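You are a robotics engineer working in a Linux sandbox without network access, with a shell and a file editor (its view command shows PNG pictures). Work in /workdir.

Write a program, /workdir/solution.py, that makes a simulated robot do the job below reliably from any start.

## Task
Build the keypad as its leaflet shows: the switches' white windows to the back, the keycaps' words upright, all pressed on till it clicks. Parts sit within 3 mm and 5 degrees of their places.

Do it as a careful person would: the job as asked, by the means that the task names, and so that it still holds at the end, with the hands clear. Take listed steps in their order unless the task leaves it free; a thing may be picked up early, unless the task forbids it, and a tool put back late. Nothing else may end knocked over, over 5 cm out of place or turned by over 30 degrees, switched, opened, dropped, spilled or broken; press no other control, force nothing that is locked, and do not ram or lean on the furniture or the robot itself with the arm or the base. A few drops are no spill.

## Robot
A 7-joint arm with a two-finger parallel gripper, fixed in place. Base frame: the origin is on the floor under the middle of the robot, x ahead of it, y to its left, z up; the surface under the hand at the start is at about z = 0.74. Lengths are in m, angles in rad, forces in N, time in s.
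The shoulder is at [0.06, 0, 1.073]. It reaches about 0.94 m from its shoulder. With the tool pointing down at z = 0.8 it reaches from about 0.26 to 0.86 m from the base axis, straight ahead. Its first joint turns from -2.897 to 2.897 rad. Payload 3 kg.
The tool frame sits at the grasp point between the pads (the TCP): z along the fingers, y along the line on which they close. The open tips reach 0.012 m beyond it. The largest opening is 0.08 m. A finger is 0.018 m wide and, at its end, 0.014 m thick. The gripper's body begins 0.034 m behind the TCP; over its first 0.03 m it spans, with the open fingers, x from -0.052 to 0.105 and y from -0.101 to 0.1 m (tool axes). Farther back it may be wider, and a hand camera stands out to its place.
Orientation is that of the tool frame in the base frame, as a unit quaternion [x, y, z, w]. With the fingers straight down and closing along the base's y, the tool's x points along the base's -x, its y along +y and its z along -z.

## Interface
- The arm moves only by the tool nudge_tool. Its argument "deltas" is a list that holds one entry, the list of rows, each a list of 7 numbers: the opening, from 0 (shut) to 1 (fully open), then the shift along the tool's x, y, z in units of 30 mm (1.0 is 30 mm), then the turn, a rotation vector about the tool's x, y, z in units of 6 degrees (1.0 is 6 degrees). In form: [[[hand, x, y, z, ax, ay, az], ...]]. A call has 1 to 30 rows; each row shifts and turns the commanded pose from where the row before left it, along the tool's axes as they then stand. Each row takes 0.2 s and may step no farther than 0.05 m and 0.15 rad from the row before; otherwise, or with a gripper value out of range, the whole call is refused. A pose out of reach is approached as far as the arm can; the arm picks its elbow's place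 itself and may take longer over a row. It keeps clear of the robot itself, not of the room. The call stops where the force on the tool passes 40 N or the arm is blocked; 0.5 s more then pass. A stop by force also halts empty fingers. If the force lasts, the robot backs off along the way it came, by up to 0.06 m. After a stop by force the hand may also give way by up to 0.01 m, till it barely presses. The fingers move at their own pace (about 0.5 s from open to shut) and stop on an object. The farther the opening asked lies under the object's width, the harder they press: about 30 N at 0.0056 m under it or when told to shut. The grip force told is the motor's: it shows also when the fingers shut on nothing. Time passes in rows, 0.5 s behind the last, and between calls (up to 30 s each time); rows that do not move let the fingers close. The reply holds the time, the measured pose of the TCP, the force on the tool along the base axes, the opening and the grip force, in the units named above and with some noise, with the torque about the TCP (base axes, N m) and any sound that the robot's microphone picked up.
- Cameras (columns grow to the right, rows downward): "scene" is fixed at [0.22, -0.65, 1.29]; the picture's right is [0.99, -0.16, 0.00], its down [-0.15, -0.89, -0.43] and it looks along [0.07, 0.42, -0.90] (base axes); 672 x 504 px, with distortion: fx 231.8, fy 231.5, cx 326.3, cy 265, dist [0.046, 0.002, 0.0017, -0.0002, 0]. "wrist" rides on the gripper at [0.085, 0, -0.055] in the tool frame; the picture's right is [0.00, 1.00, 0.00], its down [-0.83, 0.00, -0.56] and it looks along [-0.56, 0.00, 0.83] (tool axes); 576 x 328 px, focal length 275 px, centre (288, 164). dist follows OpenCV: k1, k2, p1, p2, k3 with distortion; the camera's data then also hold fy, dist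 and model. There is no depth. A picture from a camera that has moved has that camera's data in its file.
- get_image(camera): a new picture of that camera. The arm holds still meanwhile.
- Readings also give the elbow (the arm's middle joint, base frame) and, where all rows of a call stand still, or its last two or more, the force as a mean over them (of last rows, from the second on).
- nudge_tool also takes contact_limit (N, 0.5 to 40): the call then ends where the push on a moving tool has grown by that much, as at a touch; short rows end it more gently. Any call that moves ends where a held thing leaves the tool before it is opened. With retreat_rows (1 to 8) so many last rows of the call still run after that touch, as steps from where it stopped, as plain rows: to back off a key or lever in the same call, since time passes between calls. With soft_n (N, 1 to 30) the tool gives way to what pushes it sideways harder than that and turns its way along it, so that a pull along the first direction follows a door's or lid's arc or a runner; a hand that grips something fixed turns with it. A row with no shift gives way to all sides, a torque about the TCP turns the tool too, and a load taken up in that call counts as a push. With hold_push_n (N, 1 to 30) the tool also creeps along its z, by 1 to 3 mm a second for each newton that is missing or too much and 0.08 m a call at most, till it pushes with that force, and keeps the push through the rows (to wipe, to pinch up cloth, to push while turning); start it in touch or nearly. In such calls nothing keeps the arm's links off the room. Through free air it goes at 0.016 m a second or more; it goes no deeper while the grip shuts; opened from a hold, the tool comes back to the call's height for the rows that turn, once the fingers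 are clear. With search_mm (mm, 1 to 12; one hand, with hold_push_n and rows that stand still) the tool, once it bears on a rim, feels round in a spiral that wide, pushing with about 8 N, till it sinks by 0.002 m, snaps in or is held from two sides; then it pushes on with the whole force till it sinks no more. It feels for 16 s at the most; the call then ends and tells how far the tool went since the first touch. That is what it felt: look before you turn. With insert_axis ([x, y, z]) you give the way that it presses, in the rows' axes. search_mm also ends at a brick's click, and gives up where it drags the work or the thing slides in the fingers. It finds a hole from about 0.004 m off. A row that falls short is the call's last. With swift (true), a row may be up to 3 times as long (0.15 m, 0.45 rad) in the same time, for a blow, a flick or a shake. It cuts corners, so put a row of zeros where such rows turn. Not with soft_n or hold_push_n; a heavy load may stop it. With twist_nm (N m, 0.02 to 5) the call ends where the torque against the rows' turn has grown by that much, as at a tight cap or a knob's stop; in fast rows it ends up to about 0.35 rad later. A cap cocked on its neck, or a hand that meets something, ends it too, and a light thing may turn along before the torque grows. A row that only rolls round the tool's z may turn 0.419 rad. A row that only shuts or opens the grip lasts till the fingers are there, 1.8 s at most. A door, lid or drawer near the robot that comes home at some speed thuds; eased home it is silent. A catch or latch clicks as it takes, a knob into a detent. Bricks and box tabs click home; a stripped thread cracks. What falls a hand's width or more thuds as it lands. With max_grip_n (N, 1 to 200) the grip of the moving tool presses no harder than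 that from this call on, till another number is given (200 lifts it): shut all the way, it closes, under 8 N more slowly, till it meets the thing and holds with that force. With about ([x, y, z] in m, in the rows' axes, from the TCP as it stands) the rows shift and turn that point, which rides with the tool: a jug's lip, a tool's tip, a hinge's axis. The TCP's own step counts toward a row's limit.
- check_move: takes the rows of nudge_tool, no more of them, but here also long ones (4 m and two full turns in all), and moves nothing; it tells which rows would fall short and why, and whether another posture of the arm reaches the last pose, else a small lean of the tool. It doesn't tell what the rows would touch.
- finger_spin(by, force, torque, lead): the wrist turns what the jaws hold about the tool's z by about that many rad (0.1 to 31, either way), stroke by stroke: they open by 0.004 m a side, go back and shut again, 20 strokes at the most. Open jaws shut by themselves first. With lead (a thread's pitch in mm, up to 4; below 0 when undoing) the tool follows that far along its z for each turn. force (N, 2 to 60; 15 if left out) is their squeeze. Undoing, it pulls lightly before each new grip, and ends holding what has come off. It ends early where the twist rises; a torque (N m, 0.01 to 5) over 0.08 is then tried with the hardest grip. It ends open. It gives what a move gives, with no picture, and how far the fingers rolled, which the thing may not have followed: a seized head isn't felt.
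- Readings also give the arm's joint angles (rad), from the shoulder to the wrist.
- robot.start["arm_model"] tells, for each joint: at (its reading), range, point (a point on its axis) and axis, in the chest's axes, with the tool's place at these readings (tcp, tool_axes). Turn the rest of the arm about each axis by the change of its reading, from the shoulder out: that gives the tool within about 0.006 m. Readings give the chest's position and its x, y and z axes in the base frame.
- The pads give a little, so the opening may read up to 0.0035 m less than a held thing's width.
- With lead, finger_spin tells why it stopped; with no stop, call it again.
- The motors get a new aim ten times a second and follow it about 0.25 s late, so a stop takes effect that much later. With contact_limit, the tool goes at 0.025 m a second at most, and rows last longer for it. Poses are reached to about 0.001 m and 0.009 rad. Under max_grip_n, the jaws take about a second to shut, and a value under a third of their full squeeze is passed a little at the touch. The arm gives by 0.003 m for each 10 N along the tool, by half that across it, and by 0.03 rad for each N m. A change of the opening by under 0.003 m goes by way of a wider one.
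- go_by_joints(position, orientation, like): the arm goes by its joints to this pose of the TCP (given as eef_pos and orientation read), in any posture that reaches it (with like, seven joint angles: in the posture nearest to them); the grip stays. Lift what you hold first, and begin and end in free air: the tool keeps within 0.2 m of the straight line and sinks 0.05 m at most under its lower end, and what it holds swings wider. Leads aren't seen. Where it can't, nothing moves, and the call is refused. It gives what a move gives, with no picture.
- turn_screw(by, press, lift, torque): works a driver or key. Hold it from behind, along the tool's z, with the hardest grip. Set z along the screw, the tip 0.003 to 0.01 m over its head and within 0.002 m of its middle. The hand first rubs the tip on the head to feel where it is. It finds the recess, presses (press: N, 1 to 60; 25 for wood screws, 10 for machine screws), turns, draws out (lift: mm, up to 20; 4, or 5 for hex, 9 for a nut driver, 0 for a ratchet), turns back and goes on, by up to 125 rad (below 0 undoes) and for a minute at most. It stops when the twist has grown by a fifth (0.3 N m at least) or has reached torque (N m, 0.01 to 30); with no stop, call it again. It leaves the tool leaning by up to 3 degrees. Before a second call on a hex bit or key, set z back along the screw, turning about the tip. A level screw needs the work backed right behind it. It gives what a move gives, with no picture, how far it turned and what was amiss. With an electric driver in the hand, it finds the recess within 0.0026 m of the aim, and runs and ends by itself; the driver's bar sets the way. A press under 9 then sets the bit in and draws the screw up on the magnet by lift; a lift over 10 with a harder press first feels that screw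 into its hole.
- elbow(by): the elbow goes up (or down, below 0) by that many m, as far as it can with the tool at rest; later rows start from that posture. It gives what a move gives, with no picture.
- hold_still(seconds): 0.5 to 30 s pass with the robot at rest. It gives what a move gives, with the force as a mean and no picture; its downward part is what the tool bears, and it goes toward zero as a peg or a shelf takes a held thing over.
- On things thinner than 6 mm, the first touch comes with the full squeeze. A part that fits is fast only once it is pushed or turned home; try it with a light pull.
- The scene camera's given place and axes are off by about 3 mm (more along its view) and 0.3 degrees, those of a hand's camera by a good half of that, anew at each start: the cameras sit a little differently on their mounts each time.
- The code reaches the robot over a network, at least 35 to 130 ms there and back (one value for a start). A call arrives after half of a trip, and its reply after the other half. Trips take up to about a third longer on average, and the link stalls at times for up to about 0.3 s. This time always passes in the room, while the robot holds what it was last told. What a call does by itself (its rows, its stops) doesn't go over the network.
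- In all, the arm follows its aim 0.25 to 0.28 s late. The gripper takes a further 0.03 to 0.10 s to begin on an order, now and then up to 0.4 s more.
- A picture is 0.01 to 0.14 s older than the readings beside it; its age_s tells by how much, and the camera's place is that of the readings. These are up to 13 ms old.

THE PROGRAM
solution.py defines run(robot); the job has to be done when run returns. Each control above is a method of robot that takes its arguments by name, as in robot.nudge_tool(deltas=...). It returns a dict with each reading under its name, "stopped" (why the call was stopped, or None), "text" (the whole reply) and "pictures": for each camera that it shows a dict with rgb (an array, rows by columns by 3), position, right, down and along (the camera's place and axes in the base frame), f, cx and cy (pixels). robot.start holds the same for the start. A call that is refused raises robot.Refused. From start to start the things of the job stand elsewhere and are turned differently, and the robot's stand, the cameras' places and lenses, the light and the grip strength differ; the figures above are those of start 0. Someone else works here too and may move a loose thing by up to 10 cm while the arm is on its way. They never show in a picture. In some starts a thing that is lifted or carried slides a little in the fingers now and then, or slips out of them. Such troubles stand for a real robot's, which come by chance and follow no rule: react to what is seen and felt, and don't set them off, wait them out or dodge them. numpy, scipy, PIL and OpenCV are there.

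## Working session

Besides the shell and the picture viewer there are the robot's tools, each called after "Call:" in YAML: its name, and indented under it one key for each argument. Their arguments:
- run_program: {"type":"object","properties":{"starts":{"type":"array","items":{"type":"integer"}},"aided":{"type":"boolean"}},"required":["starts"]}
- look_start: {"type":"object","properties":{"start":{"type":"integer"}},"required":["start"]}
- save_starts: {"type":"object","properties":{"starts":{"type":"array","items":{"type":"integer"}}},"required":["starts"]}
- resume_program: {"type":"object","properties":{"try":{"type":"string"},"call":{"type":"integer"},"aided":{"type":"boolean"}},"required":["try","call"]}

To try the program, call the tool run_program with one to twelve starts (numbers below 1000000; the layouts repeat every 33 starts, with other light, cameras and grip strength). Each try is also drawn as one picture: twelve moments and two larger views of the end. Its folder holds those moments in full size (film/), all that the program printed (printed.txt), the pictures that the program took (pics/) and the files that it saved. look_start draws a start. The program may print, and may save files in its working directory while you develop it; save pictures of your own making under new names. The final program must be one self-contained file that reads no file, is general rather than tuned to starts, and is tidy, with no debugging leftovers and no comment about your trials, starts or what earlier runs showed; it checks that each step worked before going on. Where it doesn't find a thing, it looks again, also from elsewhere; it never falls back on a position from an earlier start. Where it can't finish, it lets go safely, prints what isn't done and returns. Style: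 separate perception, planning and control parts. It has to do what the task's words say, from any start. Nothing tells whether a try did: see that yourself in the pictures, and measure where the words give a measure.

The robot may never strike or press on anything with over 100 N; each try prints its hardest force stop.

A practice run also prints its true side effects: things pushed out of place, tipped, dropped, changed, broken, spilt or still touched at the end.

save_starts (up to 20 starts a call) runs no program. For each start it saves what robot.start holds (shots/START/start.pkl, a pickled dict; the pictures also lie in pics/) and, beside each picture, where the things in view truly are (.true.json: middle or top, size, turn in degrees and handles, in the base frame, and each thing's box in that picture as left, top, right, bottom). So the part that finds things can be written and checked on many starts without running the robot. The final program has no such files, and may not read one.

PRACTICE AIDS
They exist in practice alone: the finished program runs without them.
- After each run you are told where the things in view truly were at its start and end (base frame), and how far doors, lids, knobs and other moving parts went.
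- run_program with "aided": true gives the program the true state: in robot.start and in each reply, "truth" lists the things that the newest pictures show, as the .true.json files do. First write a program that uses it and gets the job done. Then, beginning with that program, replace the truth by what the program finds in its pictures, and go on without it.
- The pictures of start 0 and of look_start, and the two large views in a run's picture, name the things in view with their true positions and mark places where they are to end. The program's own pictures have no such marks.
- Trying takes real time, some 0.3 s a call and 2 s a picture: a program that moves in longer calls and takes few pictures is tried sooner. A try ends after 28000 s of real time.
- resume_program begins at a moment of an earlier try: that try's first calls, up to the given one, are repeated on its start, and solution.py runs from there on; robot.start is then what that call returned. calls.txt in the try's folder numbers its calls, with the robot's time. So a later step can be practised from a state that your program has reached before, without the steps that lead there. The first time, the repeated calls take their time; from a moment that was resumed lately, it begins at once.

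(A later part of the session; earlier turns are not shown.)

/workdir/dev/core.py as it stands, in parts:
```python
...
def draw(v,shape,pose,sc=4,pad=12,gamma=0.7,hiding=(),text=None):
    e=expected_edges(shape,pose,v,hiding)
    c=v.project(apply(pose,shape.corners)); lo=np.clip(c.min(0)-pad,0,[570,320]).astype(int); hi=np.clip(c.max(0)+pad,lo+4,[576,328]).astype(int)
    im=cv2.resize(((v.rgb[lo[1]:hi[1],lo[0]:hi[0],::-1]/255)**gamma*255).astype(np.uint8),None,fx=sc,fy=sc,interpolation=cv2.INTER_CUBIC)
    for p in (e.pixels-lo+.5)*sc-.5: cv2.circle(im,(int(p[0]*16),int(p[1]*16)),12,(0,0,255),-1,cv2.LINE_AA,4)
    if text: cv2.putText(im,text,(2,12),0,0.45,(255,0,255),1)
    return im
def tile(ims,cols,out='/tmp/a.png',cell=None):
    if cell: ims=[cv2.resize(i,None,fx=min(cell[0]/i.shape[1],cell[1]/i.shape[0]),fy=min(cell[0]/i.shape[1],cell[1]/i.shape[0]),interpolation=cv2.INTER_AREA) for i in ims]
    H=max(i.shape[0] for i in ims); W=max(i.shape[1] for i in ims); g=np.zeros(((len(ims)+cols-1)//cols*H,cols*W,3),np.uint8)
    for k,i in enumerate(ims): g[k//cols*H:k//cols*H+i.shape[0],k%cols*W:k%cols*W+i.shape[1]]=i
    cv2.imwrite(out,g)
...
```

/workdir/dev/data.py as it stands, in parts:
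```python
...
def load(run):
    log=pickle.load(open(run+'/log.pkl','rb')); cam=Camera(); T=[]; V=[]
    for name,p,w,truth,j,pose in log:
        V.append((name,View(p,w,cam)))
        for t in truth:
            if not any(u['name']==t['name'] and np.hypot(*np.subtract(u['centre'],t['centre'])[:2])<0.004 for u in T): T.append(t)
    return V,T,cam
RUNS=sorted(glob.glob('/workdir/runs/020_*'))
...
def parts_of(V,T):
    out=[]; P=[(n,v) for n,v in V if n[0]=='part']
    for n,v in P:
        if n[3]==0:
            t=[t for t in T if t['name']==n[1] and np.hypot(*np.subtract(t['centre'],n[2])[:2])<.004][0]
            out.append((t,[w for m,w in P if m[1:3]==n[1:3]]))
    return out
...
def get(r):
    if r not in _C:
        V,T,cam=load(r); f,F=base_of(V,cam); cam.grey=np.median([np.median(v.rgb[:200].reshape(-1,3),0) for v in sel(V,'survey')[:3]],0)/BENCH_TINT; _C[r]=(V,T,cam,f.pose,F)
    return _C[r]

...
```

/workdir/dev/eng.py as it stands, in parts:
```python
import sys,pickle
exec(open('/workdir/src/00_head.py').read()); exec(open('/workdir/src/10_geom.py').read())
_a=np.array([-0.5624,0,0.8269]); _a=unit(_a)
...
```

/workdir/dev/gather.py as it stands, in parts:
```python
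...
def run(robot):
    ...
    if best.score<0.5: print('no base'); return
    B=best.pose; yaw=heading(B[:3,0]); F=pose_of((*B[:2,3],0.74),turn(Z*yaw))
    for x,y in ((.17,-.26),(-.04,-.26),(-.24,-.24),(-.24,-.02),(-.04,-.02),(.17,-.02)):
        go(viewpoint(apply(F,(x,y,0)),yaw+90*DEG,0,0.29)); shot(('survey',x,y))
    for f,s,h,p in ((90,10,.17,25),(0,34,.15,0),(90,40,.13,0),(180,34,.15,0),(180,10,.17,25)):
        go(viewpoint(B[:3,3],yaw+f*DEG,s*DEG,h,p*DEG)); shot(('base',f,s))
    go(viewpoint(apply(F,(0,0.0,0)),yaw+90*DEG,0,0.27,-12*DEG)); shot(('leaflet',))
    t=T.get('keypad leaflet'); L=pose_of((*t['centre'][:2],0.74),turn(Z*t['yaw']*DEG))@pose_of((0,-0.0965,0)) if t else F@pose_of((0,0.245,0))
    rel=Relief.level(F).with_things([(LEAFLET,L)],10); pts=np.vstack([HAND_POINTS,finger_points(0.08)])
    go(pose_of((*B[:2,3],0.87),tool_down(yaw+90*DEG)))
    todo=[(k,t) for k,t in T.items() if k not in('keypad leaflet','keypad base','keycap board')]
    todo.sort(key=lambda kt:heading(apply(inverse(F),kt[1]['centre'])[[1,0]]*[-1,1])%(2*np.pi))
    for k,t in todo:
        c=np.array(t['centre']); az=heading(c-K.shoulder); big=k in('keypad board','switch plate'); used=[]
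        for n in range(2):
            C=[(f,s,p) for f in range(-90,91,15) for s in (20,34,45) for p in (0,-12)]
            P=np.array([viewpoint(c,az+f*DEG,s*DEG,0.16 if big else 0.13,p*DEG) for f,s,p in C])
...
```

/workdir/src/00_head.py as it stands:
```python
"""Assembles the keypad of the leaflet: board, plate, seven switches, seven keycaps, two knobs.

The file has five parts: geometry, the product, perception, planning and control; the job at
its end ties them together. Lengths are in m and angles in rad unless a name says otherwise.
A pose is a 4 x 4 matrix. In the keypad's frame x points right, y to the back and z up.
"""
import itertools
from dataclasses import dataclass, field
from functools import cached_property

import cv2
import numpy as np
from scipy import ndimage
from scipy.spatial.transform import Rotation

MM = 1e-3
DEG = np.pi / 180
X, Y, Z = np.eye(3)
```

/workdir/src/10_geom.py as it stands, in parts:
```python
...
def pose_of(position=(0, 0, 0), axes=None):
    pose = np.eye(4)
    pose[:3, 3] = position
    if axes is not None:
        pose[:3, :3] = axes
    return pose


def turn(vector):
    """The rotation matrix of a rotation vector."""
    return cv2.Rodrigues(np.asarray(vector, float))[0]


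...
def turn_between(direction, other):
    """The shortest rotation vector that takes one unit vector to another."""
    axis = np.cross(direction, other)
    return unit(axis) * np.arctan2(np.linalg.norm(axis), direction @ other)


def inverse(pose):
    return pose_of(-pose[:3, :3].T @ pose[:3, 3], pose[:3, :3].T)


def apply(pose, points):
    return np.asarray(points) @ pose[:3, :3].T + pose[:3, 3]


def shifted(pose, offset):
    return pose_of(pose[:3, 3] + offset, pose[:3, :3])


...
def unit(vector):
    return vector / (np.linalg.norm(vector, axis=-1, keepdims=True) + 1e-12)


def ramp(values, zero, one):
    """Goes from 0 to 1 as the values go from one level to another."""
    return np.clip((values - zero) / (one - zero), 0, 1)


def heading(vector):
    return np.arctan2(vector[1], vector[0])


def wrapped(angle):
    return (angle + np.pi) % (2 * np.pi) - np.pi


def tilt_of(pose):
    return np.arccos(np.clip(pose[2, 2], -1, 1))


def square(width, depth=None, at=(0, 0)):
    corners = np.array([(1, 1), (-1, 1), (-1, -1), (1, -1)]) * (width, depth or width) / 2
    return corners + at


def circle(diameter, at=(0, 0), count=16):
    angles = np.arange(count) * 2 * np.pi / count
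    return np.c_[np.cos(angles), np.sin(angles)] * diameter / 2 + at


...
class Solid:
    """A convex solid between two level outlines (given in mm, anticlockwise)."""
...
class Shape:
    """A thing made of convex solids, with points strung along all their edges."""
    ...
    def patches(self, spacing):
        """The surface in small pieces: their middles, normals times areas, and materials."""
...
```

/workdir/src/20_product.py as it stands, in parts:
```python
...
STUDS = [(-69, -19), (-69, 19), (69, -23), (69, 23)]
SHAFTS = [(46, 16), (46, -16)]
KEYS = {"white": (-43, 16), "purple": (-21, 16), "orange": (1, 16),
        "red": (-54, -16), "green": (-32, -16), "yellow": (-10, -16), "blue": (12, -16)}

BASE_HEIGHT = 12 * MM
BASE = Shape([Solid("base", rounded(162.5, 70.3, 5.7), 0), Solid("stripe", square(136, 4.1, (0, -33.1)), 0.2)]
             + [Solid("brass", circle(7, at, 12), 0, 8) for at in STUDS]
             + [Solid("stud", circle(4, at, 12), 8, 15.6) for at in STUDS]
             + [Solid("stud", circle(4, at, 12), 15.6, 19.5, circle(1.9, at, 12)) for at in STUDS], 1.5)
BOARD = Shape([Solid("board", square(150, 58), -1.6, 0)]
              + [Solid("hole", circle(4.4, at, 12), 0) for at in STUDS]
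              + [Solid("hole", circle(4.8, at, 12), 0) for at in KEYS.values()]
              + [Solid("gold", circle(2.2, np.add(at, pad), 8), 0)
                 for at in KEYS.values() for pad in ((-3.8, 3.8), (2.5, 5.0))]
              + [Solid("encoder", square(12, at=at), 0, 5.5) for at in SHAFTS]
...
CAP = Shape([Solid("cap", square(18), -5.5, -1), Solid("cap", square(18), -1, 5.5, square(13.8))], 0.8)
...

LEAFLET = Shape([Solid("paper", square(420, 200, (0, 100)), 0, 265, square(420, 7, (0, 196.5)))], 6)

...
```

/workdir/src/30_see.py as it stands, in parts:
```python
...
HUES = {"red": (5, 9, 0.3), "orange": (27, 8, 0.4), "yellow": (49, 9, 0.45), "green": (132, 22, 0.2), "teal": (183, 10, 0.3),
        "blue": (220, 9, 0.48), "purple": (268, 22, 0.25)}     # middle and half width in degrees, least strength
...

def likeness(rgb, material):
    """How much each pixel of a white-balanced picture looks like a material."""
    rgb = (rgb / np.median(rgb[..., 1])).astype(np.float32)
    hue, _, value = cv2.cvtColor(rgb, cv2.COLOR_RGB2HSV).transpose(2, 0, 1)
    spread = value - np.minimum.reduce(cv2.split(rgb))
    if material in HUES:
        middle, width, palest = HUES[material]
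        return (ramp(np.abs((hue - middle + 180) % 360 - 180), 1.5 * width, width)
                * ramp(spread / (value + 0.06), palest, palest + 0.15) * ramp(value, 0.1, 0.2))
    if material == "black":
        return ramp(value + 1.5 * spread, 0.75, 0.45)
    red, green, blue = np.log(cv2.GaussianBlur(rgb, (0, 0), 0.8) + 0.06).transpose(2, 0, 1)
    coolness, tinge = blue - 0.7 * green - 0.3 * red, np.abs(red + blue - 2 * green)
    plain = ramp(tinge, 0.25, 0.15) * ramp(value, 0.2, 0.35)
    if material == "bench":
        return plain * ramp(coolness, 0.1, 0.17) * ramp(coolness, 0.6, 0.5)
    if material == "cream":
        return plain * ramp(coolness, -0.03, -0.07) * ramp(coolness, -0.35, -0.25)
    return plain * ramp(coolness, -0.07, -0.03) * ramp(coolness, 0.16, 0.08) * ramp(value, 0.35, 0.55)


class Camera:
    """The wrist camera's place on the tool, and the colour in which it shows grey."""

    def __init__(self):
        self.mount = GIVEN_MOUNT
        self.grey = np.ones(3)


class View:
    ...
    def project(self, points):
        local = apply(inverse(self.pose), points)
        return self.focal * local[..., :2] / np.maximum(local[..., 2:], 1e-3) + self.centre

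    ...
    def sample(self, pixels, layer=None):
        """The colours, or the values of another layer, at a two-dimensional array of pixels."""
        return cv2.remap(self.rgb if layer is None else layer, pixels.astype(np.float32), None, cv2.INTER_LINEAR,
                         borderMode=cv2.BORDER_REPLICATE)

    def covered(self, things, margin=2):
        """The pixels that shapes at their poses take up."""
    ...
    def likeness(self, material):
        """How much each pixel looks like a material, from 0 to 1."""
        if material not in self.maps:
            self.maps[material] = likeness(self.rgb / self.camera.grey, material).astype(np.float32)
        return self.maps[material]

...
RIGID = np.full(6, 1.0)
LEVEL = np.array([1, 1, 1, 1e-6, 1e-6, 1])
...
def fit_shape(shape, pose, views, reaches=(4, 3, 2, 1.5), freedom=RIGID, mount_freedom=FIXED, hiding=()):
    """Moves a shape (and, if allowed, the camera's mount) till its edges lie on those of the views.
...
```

View /tmp/a.png

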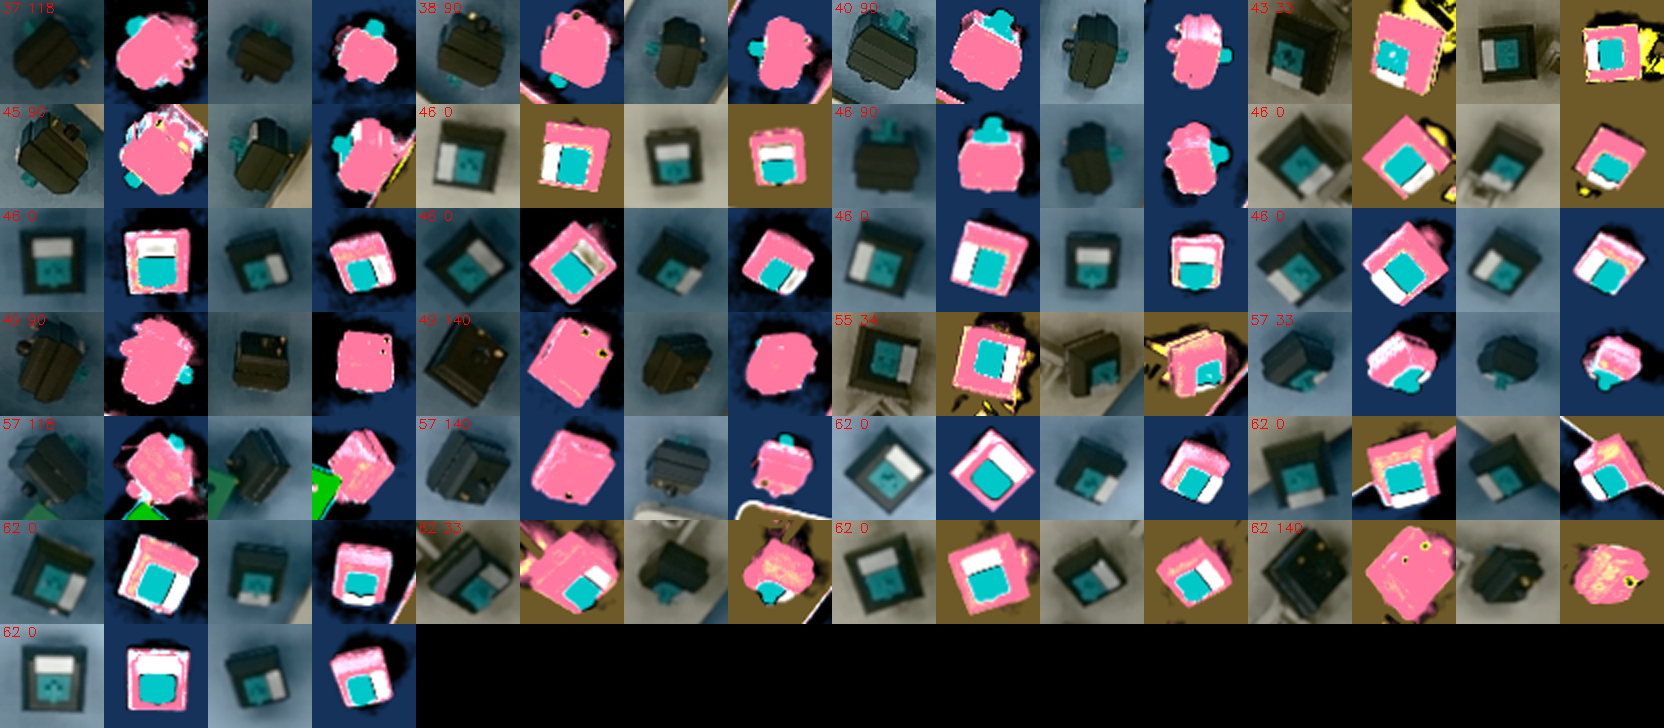

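```bash
cd /workdir && python - <<'E'
s=open('src/20_product.py').read()
a=s.index('BOARD = Shape'); b=s.index('LEAFLET =')
s=s[:a]+'''BOARD = Shape([Solid("green", square(150, 58), -1.6, 0)]
              + [Solid("bare", circle(4.4, at, 12), 0) for at in STUDS]
              + [Solid("bare", circle(4.8, at, 12), 0) for at in KEYS.values()]
              + [Solid("gold", circle(2.2, np.add(at, pad), 8), 0)
                 for at in KEYS.values() for pad in ((-3.8, 3.8), (2.5, 5.0))]
              + [Solid("encoder", square(12, at=at), 0, 5.5) for at in SHAFTS]
              + [Solid("shaft", circle(6, at, 12), 5.5, 19) for at in SHAFTS], 1.5)
PLATE = Shape([Solid("steel", square(150, 58), 0)]
              + [Solid("hole", circle(4.4, at, 12), 0.02) for at in STUDS]
              + [Solid("hole", square(14, at=at), 0.02) for at in [*KEYS.values(), *SHAFTS]], 1.5)
SWITCH = Shape([Solid("black", circle(3.8, count=8), -9.25, -5.95),
                Solid("black", square(13.7), -5.95, -0.95),
                Solid("black", square(15.6), -0.95, 1.55),
                Solid("black", square(15.6), 1.55, 5.5, square(12.1)),
                Solid("teal", square(7.2, 6.6), 5.5, 5.7),
                Solid("teal", square(4, 1.3), 5.7, 9.25), Solid("teal", square(1.3, 4), 5.7, 9.25),
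                Solid("white", square(8.1, 3.2, (0, 5)), 4.5, 5.65)], 0.8)
CAPS = {colour: Shape([Solid(colour, square(18), -5.5, -1), Solid(colour, square(18), -1, 5.5, square(13.8))], 0.8)
        for colour in KEYS}
KNOB = Shape([Solid("knurl", circle(20.2, count=24), -8, 7),
              Solid("knurl", circle(20.2, count=24), 7, 8, circle(18, count=24)),
              Solid("white", circle(18, count=24), 8)], 0.8)
WORDS = dict(zip(KEYS, ("COPY", "TEST", "HALT", "ERASE", "WRITE", "CHECK", "EJECT")))
DARK_WORDS = ("COPY", "HALT", "CHECK")
WORD_LENGTH, CAP_TOP = 11.3 * MM, 5.5 * MM


@dataclass(eq=False)
class Kind:
    """A sort of part: how it looks."""
    name: str
    shape: Shape
    looks: dict                       # its materials, each with the likeness that it shows and a weight
    radius: float
    folds: int                        # in how many turns about its z its outline is the same
    steepest: float = np.pi           # how far it may lie tilted
    word: str = ""


BOARD_KIND = Kind("board", BOARD, {"green": ("green", 1), "encoder": ("not green", 2), "shaft": ("not green", 2)},
                  60 * MM, 2, 25 * DEG)
PLATE_KIND = Kind("plate", PLATE, {"steel": ("steel", 1), "hole": ("not steel", 0.5)}, 60 * MM, 2, 25 * DEG)
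SWITCH_KIND = Kind("switch", SWITCH, {"black": ("black", 1), "teal": ("teal", 2), "white": ("window", 2)}, 10 * MM, 4)
CAP_KINDS = {colour: Kind(colour + " keycap", shape, {colour: (colour, 1)}, 10 * MM, 4, word=WORDS[colour])
             for colour, shape in CAPS.items()}
KNOB_KIND = Kind("knob", KNOB, {"white": ("white", 1), "knurl": ("knurl", 0.5)}, 11 * MM, 24)

'''+s[b:]
open('src/20_product.py','w').write(s)
s=open('src/30_see.py').read()
a=s.index('def likeness(rgb'); b=s.index('class Camera:')
s=s[:a]+'''def likeness(rgb, grey, material):
    """How much each pixel looks like a material, from 0 to 1."""
    if material.startswith("not "):
        return 1 - likeness(rgb, grey, material[4:])
    glare = ramp(rgb[..., 1], 240, 250)
    rgb = (rgb / grey / np.median(rgb[..., 1] / grey[1])).astype(np.float32)
    hue, _, value = cv2.cvtColor(rgb, cv2.COLOR_RGB2HSV).transpose(2, 0, 1)
    spread = value - np.minimum.reduce(cv2.split(rgb))
    if material in HUES:
        middle, width, palest = HUES[material]
        return (ramp(np.abs((hue - middle + 180) % 360 - 180), 1.5 * width, width)
                * ramp(spread / (value + 0.06), palest, palest + 0.15) * ramp(value, 0.1, 0.2))
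    red, green, blue = np.log(cv2.GaussianBlur(rgb, (0, 0), 0.8) + 0.06).transpose(2, 0, 1)
    coolness = blue - 0.7 * green - 0.3 * red
    plain = ramp(np.abs(red + blue - 2 * green), 0.25, 0.15) * ramp(value, 0.2, 0.35)
    white = plain * ramp(coolness, -0.07, -0.03) * ramp(coolness, 0.16, 0.08) * ramp(value, 0.35, 0.55)
    return {"black": ramp(value + 1.5 * spread, 0.8, 0.5),
            "bench": plain * ramp(coolness, 0.1, 0.17) * ramp(coolness, 0.6, 0.5),
            "cream": plain * ramp(coolness, -0.03, -0.07) * ramp(coolness, -0.35, -0.25),
            "window": ramp(spread / (value + 0.06), 0.2, 0.1) * ramp(value, 0.45, 0.7) * ramp(coolness, -0.1, -0.06),
            "white": white, "steel": white * (1 - glare), "knurl": 0.4 + 0.5 * white}[material]


'''+s[b:]
s=s.replace('''        """How much each pixel looks like a material, from 0 to 1."""
        if material not in self.maps:
            self.maps[material] = likeness(self.rgb / self.camera.grey, material).astype(np.float32)''','''        if material not in self.maps:
            self.maps[material] = likeness(self.rgb, self.camera.grey, material).astype(np.float32)''')
open('src/30_see.py','w').write(s)
s=open('src/00_head.py').read()
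s=s.replace('import cached_property','import cache, cached_property')
open('src/00_head.py','w').write(s)
E
cat > src/32_parts.py <<'E'


def level_grid(frame, xs, ys, cell):
    """Points in rows and columns on the plane of a frame."""
    return apply(frame, np.stack(np.meshgrid(np.arange(*xs, cell), np.arange(*ys, cell), [0]), -1)[:, :, 0])


def spots(kind, views, grid, rises, known=()):
    """Where on a grid, raised by one of some heights, the views show a blob like a part's: (strength, place)."""
    width = kind.radius / np.linalg.norm(grid[0, 1] - grid[0, 0])
    sums, counts = np.zeros((2, len(rises), *grid.shape[:2]))
    for view in views:
        shown = (view.clear & ~view.covered(known)).astype(np.float32)
        layer = np.maximum.reduce([view.likeness(kind.looks[material][0]) for material in kind.looks
                                   if kind.looks[material][0] in (*HUES, "black", "white", "steel")])
        layer = cv2.morphologyEx(layer, cv2.MORPH_OPEN, np.ones((4, 4))) * shown
        for index, rise in enumerate(rises):
            pixels = view.project(grid + rise * Z)
            weight = ramp(cv2.GaussianBlur(view.sample(pixels, shown), (0, 0), width / 2), 0.5, 0.9)
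            level = view.sample(pixels, layer)
            sums[index] += weight * (cv2.GaussianBlur(level, (0, 0), width / 2) - cv2.GaussianBlur(level, (0, 0), 1.5 * width))
            counts[index] += weight
    strength = sums / (counts + 0.3)
    best = strength.max(0)
    peaks = np.argwhere((best == ndimage.maximum_filter(best, int(3 * width))) & (best > 0.06))
    return sorted(((best[row, column], grid[row, column] + rises[strength[:, row, column].argmax()] * Z)
                   for row, column in peaks), key=lambda spot: -spot[0])


@cache
def skin(kind):
    """A part's surface by the likeness that it should show: the pieces' middles and weighted normals."""
    points, normals, materials = kind.shape.patches(kind.radius / 8 if kind.radius < 0.02 else 4 * MM)
    return [(look, points[materials == material], weight * normals[materials == material])
            for material, (look, weight) in kind.looks.items()]


def overlap(kind, poses, views):
    """For each pose of a part: how well the views show its materials where they belong, about 1 at best."""
    total, whole = np.zeros(len(poses)), 0
    for view in views:
        relative = inverse(view.pose) @ poses
        eyes = -np.einsum("nji,nj->ni", relative[:, :3, :3], relative[:, :3, 3])
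        for look, points, normals in skin(kind):
            local = points @ relative[:, :3, :3].mT + relative[:, None, :3, 3]
            pixels = view.focal * local[..., :2] / local[..., 2:] + view.centre
            areas = np.maximum(eyes @ normals.T - (points * normals).sum(1), 0) / local[..., 2] ** 3
            total += (areas * view.sample(pixels, (2 * view.likeness(look) - 1) * view.clear)).sum(1)
            whole += areas.sum(1)
    return total, whole


@cache
def attitudes(kind):
    """Rotations that cover, in steps of some 15 degrees, the ways in which a part may lie."""
    step = 15 * DEG if kind.radius < 0.02 else 10 * DEG
    return np.array([turn(Z * yaw) @ turn(X * tilt) @ turn(Z * spin)
                     for tilt in np.arange(0, kind.steepest + 1e-6, step)
                     for yaw in np.arange(0, 2 * np.pi, step) if tilt or not yaw
                     for spin in np.arange(0, 2 * np.pi / kind.folds, step)])


def variants(kind, pose):
    """The poses that give a part the same outline."""
    folds = kind.folds if kind.folds <= 4 else 1
    return [pose @ pose_of(axes=turn(Z * 2 * np.pi * k / folds)) for k in range(folds)]


def distinct(kind, poses, scores, count):
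    """The best-scoring poses of those that differ clearly from each other."""
    chosen, scores = [], scores.copy()
    while len(chosen) < count and scores.max() > -np.inf:
        chosen.append(poses[scores.argmax()])
        alike = poses[:, :3, 2] @ chosen[-1][:3, 2] > np.cos(14 * DEG)
        spin = np.arctan2(*(poses[:, :3, 0] @ chosen[-1][:3, 1::-1]).T)
        scores[alike & (np.abs(wrapped(spin * kind.folds)) / kind.folds < 14 * DEG)] = -np.inf
    return np.array(chosen)


def climbed(kind, poses, views, rounds=10, tries=24):
    """Improves each pose's overlap by random steps that grow ever smaller."""
    random = np.random.default_rng(0)
    for size in np.geomspace(1, 0.2, rounds):
        steps = random.normal(size=(len(poses), tries, 6)) * size * np.repeat([kind.radius / 12, 6 * DEG], 3)
        steps[:, 0] = 0
        moves = np.tile(np.eye(4), (len(poses), tries, 1, 1))
        moves[..., :3, :3] = Rotation.from_rotvec(steps[..., 3:].reshape(-1, 3)).as_matrix().reshape(-1, tries, 3, 3)
        moves[..., :3, 3] = steps[..., :3]
        trials = poses[:, None] @ moves
        scores = overlap(kind, trials.reshape(-1, 4, 4), views)[0].reshape(-1, tries)
        poses = trials[np.arange(len(poses)), scores.argmax(1)]
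    return poses, scores.max(1)


def levelled(pose):
    return pose_of(pose[:3, 3], turn(turn_between(pose[:3, 2], Z)) @ pose[:3, :3])


def merit(kind, fit, views):
    """How well a fitted pose explains the views by edges, colours and lettering together."""
    total, whole = overlap(kind, fit.pose[None], views)
    return fit.score + 0.7 * total[0] / whole[0] + (0.4 * word_match(kind.word, fit.pose, views)[0] if kind.word else 0)


def locate(kind, views, place, hiding=()):
    """The pose of a part that lies about a place, and its edge score."""
    poses = np.array([pose_of(place, axes) for axes in attitudes(kind)])
    poses = np.array([variant for pose in poses for variant in (variants(kind, pose) if len(kind.looks) > 1 else [pose])])
    poses = distinct(kind, poses, overlap(kind, poses, views)[0], 16)
    fits = []
    for pose in distinct(kind, *climbed(kind, poses, views), 5):
        for variant in variants(kind, pose):
            fit = fit_shape(kind.shape, variant, views, (4, 3, 2, 1.5), RIGID, hiding=hiding)
            if tilt_of(fit.pose) < (3 if kind.radius > 0.02 else 7) * DEG and kind is not BOARD_KIND:
                fit = fit_shape(kind.shape, levelled(fit.pose), views, (2, 1.5), LEVEL, hiding=hiding)
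                fit.score += 0.03
            fits.append(fit)
    return max(fits, key=lambda fit: merit(kind, fit, views))


LETTER_WIDTHS = {"I": 0.28, "J": 0.56, "L": 0.61, "T": 0.61, "E": 0.67, "P": 0.67, "S": 0.67, "Y": 0.67, "O": 0.78, "W": 0.94}
WORD_CELL = 0.125 * MM


@cache
def lettering(word):
    """A word as it stands on its keycap, seen from above."""
    widths = [LETTER_WIDTHS.get(letter, 0.72) for letter in word]
    size, letters = WORD_LENGTH / WORD_CELL / (sum(widths) - 0.08), []
    for letter, width in zip(word, widths):
        ink = cv2.putText(np.zeros((160, 160), np.uint8), letter, (20, 130), cv2.FONT_HERSHEY_SIMPLEX, 4, 255, 18)
        left, top, across, down = cv2.boundingRect(ink)
        ink = cv2.resize(ink[top:top + down, left:left + across], (int(100 * width) - 10, 70), interpolation=cv2.INTER_AREA)
        letters.append(np.pad(ink, ((15, 15), (5, 5))))
    line = cv2.resize(np.pad(np.hstack(letters), ((0, 0), (10, 10))), None, fx=size / 100, fy=size / 100, interpolation=cv2.INTER_AREA)
    return line.astype(np.float32) * (-1 if word in DARK_WORDS else 1)


def word_match(word, pose, views):
    """How well a keycap's top shows its word upright, and by how much better than upside down."""
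    ink = lettering(word)
    half = (np.array(ink.shape[::-1]) + 8) / 2 * WORD_CELL
    top = level_grid(shifted(pose, CAP_TOP * pose[:3, 2]), (-half[0], half[0]), (-half[1], half[1]), WORD_CELL)[::-1]
    matches, weights = [(0, 0)], [1e-3]
    for view in views:
        pixels, towards = view.project(top), view.pose[:3, 3] - pose[:3, 3]
        if unit(towards) @ pose[:3, 2] > 0.3 and view.sample(pixels, np.float32(view.clear)).min() > 0.5:
            scale = np.linalg.norm([pixels[0, 8] - pixels[0, 0], pixels[8, 0] - pixels[0, 0]], axis=1) / 8
            blurred = cv2.GaussianBlur(ink, (0, 0), sigmaX=0.75 / scale[0], sigmaY=0.75 / scale[1])
            seen = view.sample(pixels).mean(2)
            matches.append([cv2.matchTemplate(image, blurred, cv2.TM_CCOEFF_NORMED).max() for image in (seen, seen[::-1, ::-1].copy())])
            weights.append(scale.prod() ** 2 * 1e4)
    upright, upside_down = np.average(matches, 0, weights)
    return upright, upright - upside_down
E
cat > dev/t1.py <<'E'
from data import *
KN={'keypad board':BOARD_KIND,'switch plate':PLATE_KIND,'key switch':SWITCH_KIND,'knurled knob':KNOB_KIND,**{k.name:k for k in CAP_KINDS.values()}}
rng=np.random.default_rng(1); ims=[]
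for r in RUNS[int(sys.argv[1])::2]:
    V,T,cam,B,F=get(r)
    for t,vs in parts_of(V,T):
        if len(sys.argv)>2 and sys.argv[2] not in t['name']: continue
        k=KN[t['name']]; t0=time.time(); g=np.array(t['centre'])+rng.normal(size=3)*4*MM; g[2]=0.74; R=k.radius*3.5 if k.radius<.02 else .16
        sp=spots(k,vs,level_grid(pose_of(g),(-R,R),(-R,R),k.radius/10),np.arange(4,24,2)*MM,[(BASE,B),(LEAFLET,F@pose_of((0,.25,0)))])
        sp=[s for s in sp if np.hypot(*(s[1]-g)[:2])<2*k.radius]
        if not sp: print(r[-2:],t['name'],'no spot'); continue
        f=locate(k,vs,sp[0][1]); c=apply(f.pose,(k.shape.corners.min(0)+k.shape.corners.max(0))/2)
        e=(c-t['centre'])*1e3; dy=wrapped(heading(f.pose[:3,0])-t['yaw']*DEG)/DEG; dt=tilt_of(f.pose)/DEG-t['tilt']
        w=word_match(k.word,f.pose,vs) if k.word else (0,0); o=overlap(k,f.pose[None],vs)
        bad=np.abs(e[:2]).max()>1.2 or abs(dt)>4 or (t['tilt']<45 and abs(dy)>4 and k is not KNOB_KIND)
        print(r[-2:],'%-14s'%t['name'],'sp %.2f'%sp[0][0],np.round((sp[0][1]-t['centre'])*1e3),'e',np.round(e,1),'yaw %.0f tilt %d %+.0f edge %.2f ov %.2f word %.2f %.2f  %.1fs'%(dy,t['tilt'],dt,f.score,o[0][0]/o[1][0],*w,time.time()-t0),'BAD' if bad else '',flush=True)
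        if bad: ims+=[draw(v,k.shape,f.pose,4 if k.radius<.02 else 1,text=r[-2:]+t['name']) for v in vs]
pickle.dump(ims,open('/tmp/ims%s.pkl'%sys.argv[1],'wb'))
E
cat > dev/t1.sh <<'E'
cd /workdir/dev; export OMP_NUM_THREADS=1 OPENBLAS_NUM_THREADS=1
python t1.py 0 $1 > /tmp/o0 2>&1 & python t1.py 1 $1 > /tmp/o1 2>&1; wait; cat /tmp/o0 /tmp/o1 > /tmp/o
python -c "
from core import *
ims=sum((pickle.load(open('/tmp/ims%d.pkl'%i,'rb')) for i in (0,1)),[])
if ims: tile(ims[:48],8,cell=(200,180))"
wc -l < /tmp/o; grep -E "BAD|no spot|Error|line" /tmp/o | head -40
E
time bash dev/t1.sh; head -16 /tmp/o
```

```text
164
37 blue keycap    sp 0.47 [ 2. -2.  0.] e [ 1.3 -1.5 -0.8] yaw -89 tilt 41 -41 edge 0.60 ov 0.67 word 0.13 0.26  0.8s BAD
37 red keycap     sp 0.50 [ 0.  0. -3.] e [ 0.6  0.6 -5.3] yaw 90 tilt 0 +170 edge 0.76 ov 0.74 word 0.00 0.00  0.7s BAD
37 green keycap   sp 0.53 [-2. -1. -1.] e [-0.3 -1.1 -2.6] yaw -4 tilt 0 +162 edge 0.66 ov 0.73 word 0.00 0.00  0.8s BAD
37 white keycap   sp 0.51 [-2. -3.  5.] e [-0.8 -2.4  4.4] yaw 25 tilt 0 +48 edge 0.41 ov 0.74 word 0.26 0.34  0.7s BAD
37 switch plate   sp 0.33 [ 21. -24.  -8.] e [ 16.2 -14.1  -5.1] yaw 3 tilt 0 +12 edge 0.29 ov 0.58 word 0.00 0.00  1.0s BAD
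40 green keycap   sp 0.49 [-0.  1. -5.] e [-2.1  1.4  1. ] yaw -3 tilt 0 +34 edge 0.66 ov 0.69 word 0.43 0.10  0.8s BAD
40 blue keycap    sp 0.48 [-0.  1. -3.] e [ 0.1  0.6 -4.9] yaw 1 tilt 0 +173 edge 0.77 ov 0.66 word 0.00 0.00  0.7s BAD
40 purple keycap  sp 0.54 [-2. -0. -1.] e [-0.4  0.3 -2.7] yaw 180 tilt 0 +178 edge 0.68 ov 0.83 word 0.00 0.00  0.6s BAD
40 white keycap   sp 0.54 [-2.  0.  1.] e [-0.3  0.6 -1.8] yaw 89 tilt 0 +173 edge 0.64 ov 0.91 word 0.00 0.00  0.7s BAD
40 red keycap     sp 0.54 [-2.  1. -1.] e [-1.3  0.2 -1.6] yaw -89 tilt 0 +168 edge 0.69 ov 0.75 word 0.00 0.00  0.6s BAD
40 orange keycap  sp 0.53 [-1.  0. -1.] e [-1.6  0.6 -3.6] yaw -1 tilt 0 +177 edge 0.71 ov 0.91 word 0.00 0.00  0.8s BAD
45 red keycap     sp 0.50 [-1.  0. -1.] e [ 0.3 -0.4 -6.5] yaw -90 tilt 0 +176 edge 0.74 ov 0.76 word 0.00 0.00  0.7s BAD
45 blue keycap    sp 0.49 [-1.  0. -1.] e [ 0.8 -0.2 -5.9] yaw 1 tilt 0 +173 edge 0.71 ov 0.79 word 0.00 0.00  0.7s BAD
45 white keycap   sp 0.54 [-1. -0. -1.] e [-0.7 -0.5 -3.7] yaw -92 tilt 0 +166 edge 0.74 ov 0.92 word 0.00 0.00  0.7s BAD
45 orange keycap  sp 0.52 [ 0.  1. -1.] e [ 1.1  0.2 -5.2] yaw -178 tilt 0 +166 edge 0.64 ov 0.90 word 0.00 0.00  0.7s BAD
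45 purple keycap  sp 0.54 [-0.  0. -1.] e [-1.4 -0.9 -4.2] yaw -179 tilt 26 +137 edge 0.58 ov 0.74 word 0.00 0.00  0.7s BAD
45 green keycap   sp 0.49 [-1. -0. -1.] e [ 0.4 -0.4 -5.1] yaw -0 tilt 0 +176 edge 0.73 ov 0.74 word 0.00 0.00  0.8s BAD
45 switch plate   sp 0.28 [ -2. -48.  -8.] e [  5.1 -62.6  -3.7] yaw -135 tilt 0 +42 edge 0.21 ov 0.25 word 0.00 0.00  1.1s BAD
45 key switch     sp 0.55 [1. 2. 0.] e [0.1 1.8 0.7] yaw 171 tilt 90 +19 edge 0.49 ov 0.80 word 0.00 0.00  1.4s BAD
49 purple keycap  sp 0.48 [-2.  2. -1.] e [-0.4  0.8 -2.8] yaw 88 tilt 0 +172 edge 0.74 ov 0.75 word 0.00 0.00  0.7s BAD
49 red keycap     sp 0.51 [-1.  1. -1.] e [-0.   0.2 -5.2] yaw -90 tilt 0 +176 edge 0.74 ov 0.69 word 0.00 0.00  0.7s BAD
49 orange keycap  sp 0.57 [ 0. -0. -1.] e [ 0.2 -0.1 -0.4] yaw -2 tilt 22 +4 edge 0.66 ov 0.95 word 0.86 0.63  0.7s BAD
49 green keycap   sp 0.54 [-2.  1. -1.] e [-1.2 -0.5 -2.3] yaw 90 tilt 0 +171 edge 0.52 ov 0.79 word 0.00 0.00  0.6s BAD
49 blue keycap    sp 0.51 [-3. -0. -1.] e [-4.  -0.2  0.9] yaw -163 tilt 0 +67 edge 0.45 ov 0.71 word 0.43 0.56  0.7s BAD
57 blue keycap    sp 0.45 [ 1. -1. -7.] e [ 0.3 -0.2 -5.3] yaw 91 tilt 0 +172 edge 0.76 ov 0.45 word 0.00 0.00  0.6s BAD
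57 green keycap   sp 0.54 [-1.  1. -1.] e [-0.6  0.4 -2. ] yaw -5 tilt 0 +159 edge 0.65 ov 0.63 word 0.00 0.00  0.7s BAD
57 switch plate   sp 0.37 [-24. -29.  -9.] e [-30.6 -31.5   2.1] yaw 0 tilt 3 +1 edge 0.33 ov 0.17 word 0.00 0.00  1.1s BAD
57 key switch     sp 0.54 [ 2. -2. -2.] e [-0.1 -0.1 -1. ] yaw -6 tilt 118 +8 edge 0.56 ov 0.72 word 0.00 0.00  1.5s BAD
57 purple keycap  sp 0.47 [-0.  2. -1.] e [ 0.5  0.6 -5.5] yaw 0 tilt 0 +176 edge 0.70 ov 0.66 word 0.00 0.00  0.7s BAD
38 blue keycap    sp 0.48 [-2. -1. -1.] e [ 0.2 -0.8 -3.6] yaw 89 tilt 0 +166 edge 0.76 ov 0.72 word 0.00 0.00  0.7s BAD
38 orange keycap  sp 0.57 [1. 1. 0.] e [ 1.5  1.6 -3.9] yaw -179 tilt 22 +125 edge 0.64 ov 0.87 word 0.00 0.00  0.8s BAD
38 green keycap   sp 0.48 [ 0.  0. -3.] e [-0.3  0.3 -3.9] yaw -91 tilt 0 +174 edge 0.79 ov 0.55 word 0.00 0.00  0.8s BAD
38 purple keycap  sp 0.53 [-1.  0. -1.] e [-0.   0.1 -1.9] yaw -180 tilt 0 +170 edge 0.66 ov 0.73 word 0.00 0.00  0.6s BAD
38 red keycap     sp 0.53 [-1.  1. -1.] e [-0.4  0.3 -2.5] yaw -180 tilt 0 +169 edge 0.70 ov 0.63 word 0.00 0.00  0.8s BAD
38 knurled knob   sp 0.55 [1. 2. 4.] e [ 1.1  0.8 -0.7] yaw 83 tilt 0 +13 edge 0.52 ov 0.79 word 0.00 0.00  0.4s BAD
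43 green keycap   sp 0.48 [-0.  0. -1.] e [ 1.   0.4 -5.3] yaw -179 tilt 0 +173 edge 0.74 ov 0.69 word 0.00 0.00  0.7s BAD
43 blue keycap    sp 0.47 [-2. -1. -1.] e [-0.6  0.8 -3.9] yaw -179 tilt 0 +176 edge 0.74 ov 0.75 word 0.00 0.00  0.8s BAD
43 red keycap     sp 0.51 [-1. -0. -3.] e [ 0.2  0.4 -5. ] yaw -90 tilt 0 +169 edge 0.76 ov 0.74 word 0.00 0.00  0.7s BAD
43 purple keycap  sp 0.53 [-1.  0. -1.] e [ 0.5  0.1 -2.4] yaw 88 tilt 0 +165 edge 0.61 ov 0.76 word 0.00 0.00  0.6s BAD
43 orange keycap  sp 0.56 [-1.  0. -1.] e [-0.5  0.4 -2.1] yaw -0 tilt 0 +178 edge 0.55 ov 0.92 word 0.00 0.00  0.8s BAD
37 key switch     sp 0.47 [-2.  1. -1.] e [-0.3 -0.2 -0.2] yaw -1 tilt 0 +0 edge 0.80 ov 0.77 word 0.00 0.00  1.4s 
37 orange keycap  sp 0.58 [ 1.  1. -1.] e [0.3 0.1 0.2] yaw -0 tilt 0 +0 edge 0.86 ov 0.86 word 0.89 0.52  0.8s 
37 blue keycap    sp 0.47 [ 2. -2.  0.] e [ 1.3 -1.5 -0.8] yaw -89 tilt 41 -41 edge 0.60 ov 0.67 word 0.13 0.26  0.8s BAD
37 red keycap     sp 0.50 [ 0.  0. -3.] e [ 0.6  0.6 -5.3] yaw 90 tilt 0 +170 edge 0.76 ov 0.74 word 0.00 0.00  0.7s BAD
37 yellow keycap  sp 0.56 [0. 0. 1.] e [ 0.2 -0.9  0.3] yaw 0 tilt 0 +0 edge 0.78 ov 0.83 word 0.83 0.17  0.7s 
37 purple keycap  sp 0.48 [-2. -1. -1.] e [ 0.4 -0.7  0.6] yaw -0 tilt 0 +0 edge 0.78 ov 0.72 word 0.93 0.20  0.8s 
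37 green keycap   sp 0.53 [-2. -1. -1.] e [-0.3 -1.1 -2.6] yaw -4 tilt 0 +162 edge 0.66 ov 0.73 word 0.00 0.00  0.8s BAD
37 white keycap   sp 0.51 [-2. -3.  5.] e [-0.8 -2.4  4.4] yaw 25 tilt 0 +48 edge 0.41 ov 0.74 word 0.26 0.34  0.7s BAD
37 switch plate   sp 0.33 [ 21. -24.  -8.] e [ 16.2 -14.1  -5.1] yaw 3 tilt 0 +12 edge 0.29 ov 0.58 word 0.00 0.00  1.0s BAD
37 key switch     sp 0.47 [ 2.  3. -5.] e [-0.6 -0.7  0.4] yaw -0 tilt 0 +0 edge 0.77 ov 0.83 word 0.00 0.00  1.3s 
37 key switch     sp 0.54 [-1.  2.  0.] e [ 0.2  0.3 -0.4] yaw -90 tilt 118 -0 edge 0.48 ov 0.86 word 0.00 0.00  1.5s 
37 key switch     sp 0.49 [ 2.  1. -3.] e [-0.1 -0.3 -0.1] yaw 0 tilt 0 +0 edge 0.80 ov 0.74 word 0.00 0.00  1.2s 
37 key switch     sp 0.50 [-0. -1.  1.] e [-0.7 -0.  -0.3] yaw -0 tilt 0 +0 edge 0.79 ov 0.82 word 0.00 0.00  1.2s 
37 key switch     sp 0.48 [ 0. -1.  1.] e [-0.8 -0.4 -0.1] yaw -0 tilt 0 +0 edge 0.80 ov 0.75 word 0.00 0.00  1.2s 
37 keypad board   sp 0.39 [ 2. -8. -7.] e [-0.2 -0.2  0.6] yaw -0 tilt 1 +0 edge 0.68 ov 0.85 word 0.00 0.00  1.3s 
37 key switch     sp 0.53 [-1.  1. -3.] e [-0.3 -0.4 -0.2] yaw -0 tilt 0 +0 edge 0.80 ov 0.79 word 0.00 0.00  1.4s 
real	1m31.011s
user	2m38.340s
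sys	0m20.340s
```

```bash
cd /workdir && python - <<'E'
s=open('src/20_product.py').read()
s=s.replace('''CAPS = {colour: Shape([Solid(colour, square(18), -5.5, -1), Solid(colour, square(18), -1, 5.5, square(13.8))], 0.8)
        for colour in KEYS}
''','''CAP = Shape([Solid("side", square(18), -5.5, -1), Solid("side", square(18), -1, 5.5, square(13.8)),
             Solid("top", square(13.8), 5.5)], 0.8)
''')
s=s.replace('''CAP_KINDS = {colour: Kind(colour + " keycap", shape, {colour: (colour, 1)}, 10 * MM, 4, word=WORDS[colour])
             for colour, shape in CAPS.items()}''','''CAP_KINDS = {colour: Kind(colour + " keycap", CAP, {"side": (colour, 1), "top": (colour, 1)}, 10 * MM, 4, word=word)
             for colour, word in WORDS.items()}''')
s=s.replace('BASE_HEIGHT = 12 * MM','BASE_HEIGHT, TRAY_HEIGHT = 12 * MM, 6 * MM')
open('src/20_product.py','w').write(s)
s=open('src/30_see.py').read()
s=s.replace('''        return (ramp(np.abs((hue - middle + 180) % 360 - 180), 1.5 * width, width)
                * ramp(spread / (value + 0.06), palest, palest + 0.15) * ramp(value, 0.1, 0.2))
''','''        coloured = (ramp(np.abs((hue - middle + 180) % 360 - 180), 1.5 * width, width)
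                    * ramp(spread / (value + 0.06), palest, palest + 0.15) * ramp(value, 0.08, 0.16))
        return cv2.morphologyEx(coloured, cv2.MORPH_CLOSE, cv2.getStructuringElement(cv2.MORPH_ELLIPSE, (11, 11)))
''')
open('src/30_see.py','w').write(s)
s=open('src/32_parts.py').read()
a=s.index('def overlap('); b=s.index('@cache\ndef attitudes')
s=s[:a]+'''def overlap(kind, poses, views):
    """For each pose of a part: how much of its picture agrees with the views' colours, and how large that is."""
    total, whole = np.zeros(len(poses)), 0
    for view in views:
        relative = inverse(view.pose) @ poses
        eyes = -np.einsum("nji,nj->ni", relative[:, :3, :3], relative[:, :3, 3])
        for look, points, normals in skin(kind):
            local = points @ relative[:, :3, :3].mT + relative[:, None, :3, 3]
            pixels = view.focal * local[..., :2] / local[..., 2:] + view.centre
            areas = np.maximum(eyes @ normals.T - (points * normals).sum(1), 0) / local[..., 2] ** 3
            total += (areas * view.sample(pixels, (2 * view.likeness(look) - 1) * view.clear)).sum(1)
            whole += areas.sum(1)
    return total, whole


def lowest(shape, poses):
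    return (poses[..., 2, :3] @ shape.corners.T).min(-1) + poses[..., 2, 3]


def agreement(kind, poses, views, bench):
    """The overlap, less what a pose loses by sinking into the bench."""
    total, whole = overlap(kind, poses, views)
    return total - whole * ramp(bench - lowest(kind.shape, poses), 0.5 * MM, 8 * MM)


'''+s[b:]
s=s.replace('def climbed(kind, poses, views, rounds','def climbed(kind, poses, views, bench, rounds').replace('overlap(kind, trials.reshape(-1, 4, 4), views)[0]','agreement(kind, trials.reshape(-1, 4, 4), views, bench)')
a=s.index('def merit('); b=s.index('LETTER_WIDTHS =')
s=s[:a]+'''def merit(kind, fit, views, bench):
    """How well a fitted pose explains the views by edges, colours and lettering, and how likely it is."""
    total, whole = overlap(kind, fit.pose[None], views)
    return (fit.score + 0.7 * total[0] / whole[0] + (0.4 * word_match(kind.word, fit.pose, views)[0] if kind.word else 0)
            - ramp(bench - lowest(kind.shape, fit.pose), 0.8 * MM, 8 * MM) - 0.06 * ramp(tilt_of(fit.pose), 0, 6 * DEG))


def locate(kind, views, place, bench, hiding=()):
    """The pose of a part that lies about a place, and its edge score."""
    poses = np.array([pose for axes in attitudes(kind) for pose in variants(kind, pose_of(place, axes))[:1 if kind.word else 4]])
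    poses[:, 2, 3] += np.maximum(bench - lowest(kind.shape, poses), 0)
    scores = agreement(kind, poses, views, bench)
    upright = poses[:, 2, 2] > 0.99
    poses = np.vstack([distinct(kind, poses[upright], scores[upright], 2), distinct(kind, poses, scores, 22)])
    poses, scores = climbed(kind, poses, views, bench)
    fits = []
    for pose in [levelled(poses[scores[:2].argmax()]), *distinct(kind, poses, scores, 6)]:
        for variant in variants(kind, pose):
            fit = fit_shape(kind.shape, variant, views, (4, 3, 2, 1.5), hiding=hiding)
            if tilt_of(fit.pose) < kind.unsteady:
                fit = fit_shape(kind.shape, levelled(fit.pose), views, (2, 1.5), LEVEL, hiding=hiding)
            fits.append(fit)
    return max(fits, key=lambda fit: merit(kind, fit, views, bench))


'''+s[b:]
s=s.replace('''def spots(kind''','''def from_above(views, grid, material):
    """For each view: how much a grid's points look like a material, and whether it shows them."""
    return np.array([(view.sample(view.project(grid), view.likeness(material)),
                      view.sample(view.project(grid), np.float32(view.clear))) for view in views]).swapaxes(0, 1)


def find_leaflet(views, frame):
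    """The pose of the leaflet's foot: where, behind the keypad, the bench stops showing."""
    foot = np.ones((24, 240), np.float32)
    foot[8:, 15:-15], foot[14:, :15], foot[14:, -15:] = -1, 0, 0
    best = (-np.inf, None)
    for yaw in np.arange(-6, 6.1, 1.5) * DEG:
        turned = frame @ pose_of(axes=turn(Z * yaw))
        grid = level_grid(turned, (-0.36, 0.36), (0.13, 0.4), 2 * MM)
        bench, shown = from_above(views, grid, "bench")
        _, match, _, (column, row) = cv2.minMaxLoc(cv2.matchTemplate((bench * shown).max(0) - 0.25, foot, cv2.TM_CCORR))
        best = max(best, (match, pose_of(grid[row + 8, column + 120], turned[:3, :3])), key=lambda pair: pair[0])
    return best[1]


def spots(kind''')
open('src/32_parts.py','w').write(s)
s=open('src/20_product.py').read()
s=s.replace('''    steepest: float = np.pi           # how far it may lie tilted
''','''    steepest: float = np.pi           # how far it may lie tilted
    unsteady: float = 8 * DEG         # below this tilt it cannot rest, unless level
''').replace("60 * MM, 2, 25 * DEG)","60 * MM, 2, 25 * DEG, 0)")
open('src/20_product.py','w').write(s)
s=open('dev/t1.py').read()
s=s.replace("V,T,cam,B,F=get(r)\n","V,T,cam,B,F=get(r); L=find_leaflet(sel(V,'survey')[3:],F); print('leaflet',r[-2:],fmt(inverse(F)@L))\n").replace("(LEAFLET,F@pose_of((0,.25,0)))","(LEAFLET,L)").replace("locate(k,vs,sp[0][1])","locate(k,vs,sp[0][1],0.74)")
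open('dev/t1.py','w').write(s)
E
time bash dev/t1.sh; grep leaflet /tmp/o
```

```text
174
37 red keycap     sp 0.57 [0. 0. 1.] e [ 0.7  0.2 -0.5] yaw 180 tilt 0 +11 edge 0.58 ov 0.85 word 0.50 -0.02  1.2s BAD
37 switch plate   sp 0.36 [ 27. -18.  -6.] e [ 9.3 -9.8  2.3] yaw -180 tilt 0 +1 edge 0.48 ov 0.50 word 0.00 0.00  1.6s BAD
45 switch plate   sp 0.28 [ -2. -48.  -8.] e [ 29.4 -72.7  11.7] yaw -116 tilt 0 +43 edge 0.18 ov 0.14 word 0.00 0.00  1.5s BAD
45 key switch     sp 0.56 [1. 3. 0.] e [0.  1.9 1. ] yaw -9 tilt 90 +20 edge 0.48 ov 0.79 word 0.00 0.00  1.8s BAD
49 orange keycap  sp 0.57 [ 0. -0.  1.] e [-0.1 -0.  -0.1] yaw -3 tilt 22 +5 edge 0.54 ov 0.93 word 0.86 0.65  1.1s BAD
49 switch plate   sp 0.36 [ 13. -31. -10.] e [  1.8 -12.7   2.4] yaw 179 tilt 0 +1 edge 0.49 ov 0.52 word 0.00 0.00  1.3s BAD
57 switch plate   sp 0.38 [-18. -29.  -9.] e [ -8.2 -60.7  12.3] yaw -112 tilt 3 +4 edge 0.16 ov 0.32 word 0.00 0.00  1.4s BAD
57 key switch     sp 0.53 [ 2. -2. -2.] e [-0.1 -0.  -0.9] yaw -7 tilt 118 +8 edge 0.54 ov 0.73 word 0.00 0.00  1.9s BAD
43 white keycap   sp 0.56 [-1.  0.  1.] e [-0.3  0.3  1.3] yaw 1 tilt 0 +10 edge 0.69 ov 0.94 word 0.33 0.16  1.1s BAD
46 switch plate   sp 0.28 [  4. -54.  -8.] e [ 38.4 -47.6  19. ] yaw -81 tilt 0 +34 edge 0.12 ov 0.20 word 0.00 0.00  1.6s BAD
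62 yellow keycap  sp 0.58 [0. 0. 1.] e [ 1.6 -0.5  0.1] yaw -2 tilt 20 +1 edge 0.66 ov 0.96 word 0.93 0.47  1.1s BAD
62 key switch     sp 0.56 [ 3.  0. -2.] e [ 1.5 -0.1 -1.6] yaw -86 tilt 140 +3 edge 0.64 ov 0.80 word 0.00 0.00  1.8s BAD
leaflet 37 [  0. 272.   0.] yaw 0.0 tilt 0.0
leaflet 40 [  0. 272.   0.] yaw 0.0 tilt 0.0
leaflet 45 [  0. 274.   0.] yaw -0.0 tilt 0.0
leaflet 49 [  0. 270.   0.] yaw 0.0 tilt 0.0
leaflet 57 [  2. 272.   0.] yaw 0.0 tilt 0.0
leaflet 38 [  2. 252.   0.] yaw -0.0 tilt 0.0
leaflet 43 [  2. 272.   0.] yaw 0.0 tilt 0.0
leaflet 46 [  2. 272.   0.] yaw 0.0 tilt 0.0
leaflet 55 [-33.18 260.96   0.  ] yaw -1.5 tilt 0.0
leaflet 62 [ 44. 270.   0.] yaw -0.0 tilt 0.0
real	2m2.794s
user	3m37.710s
sys	0m21.616s
```

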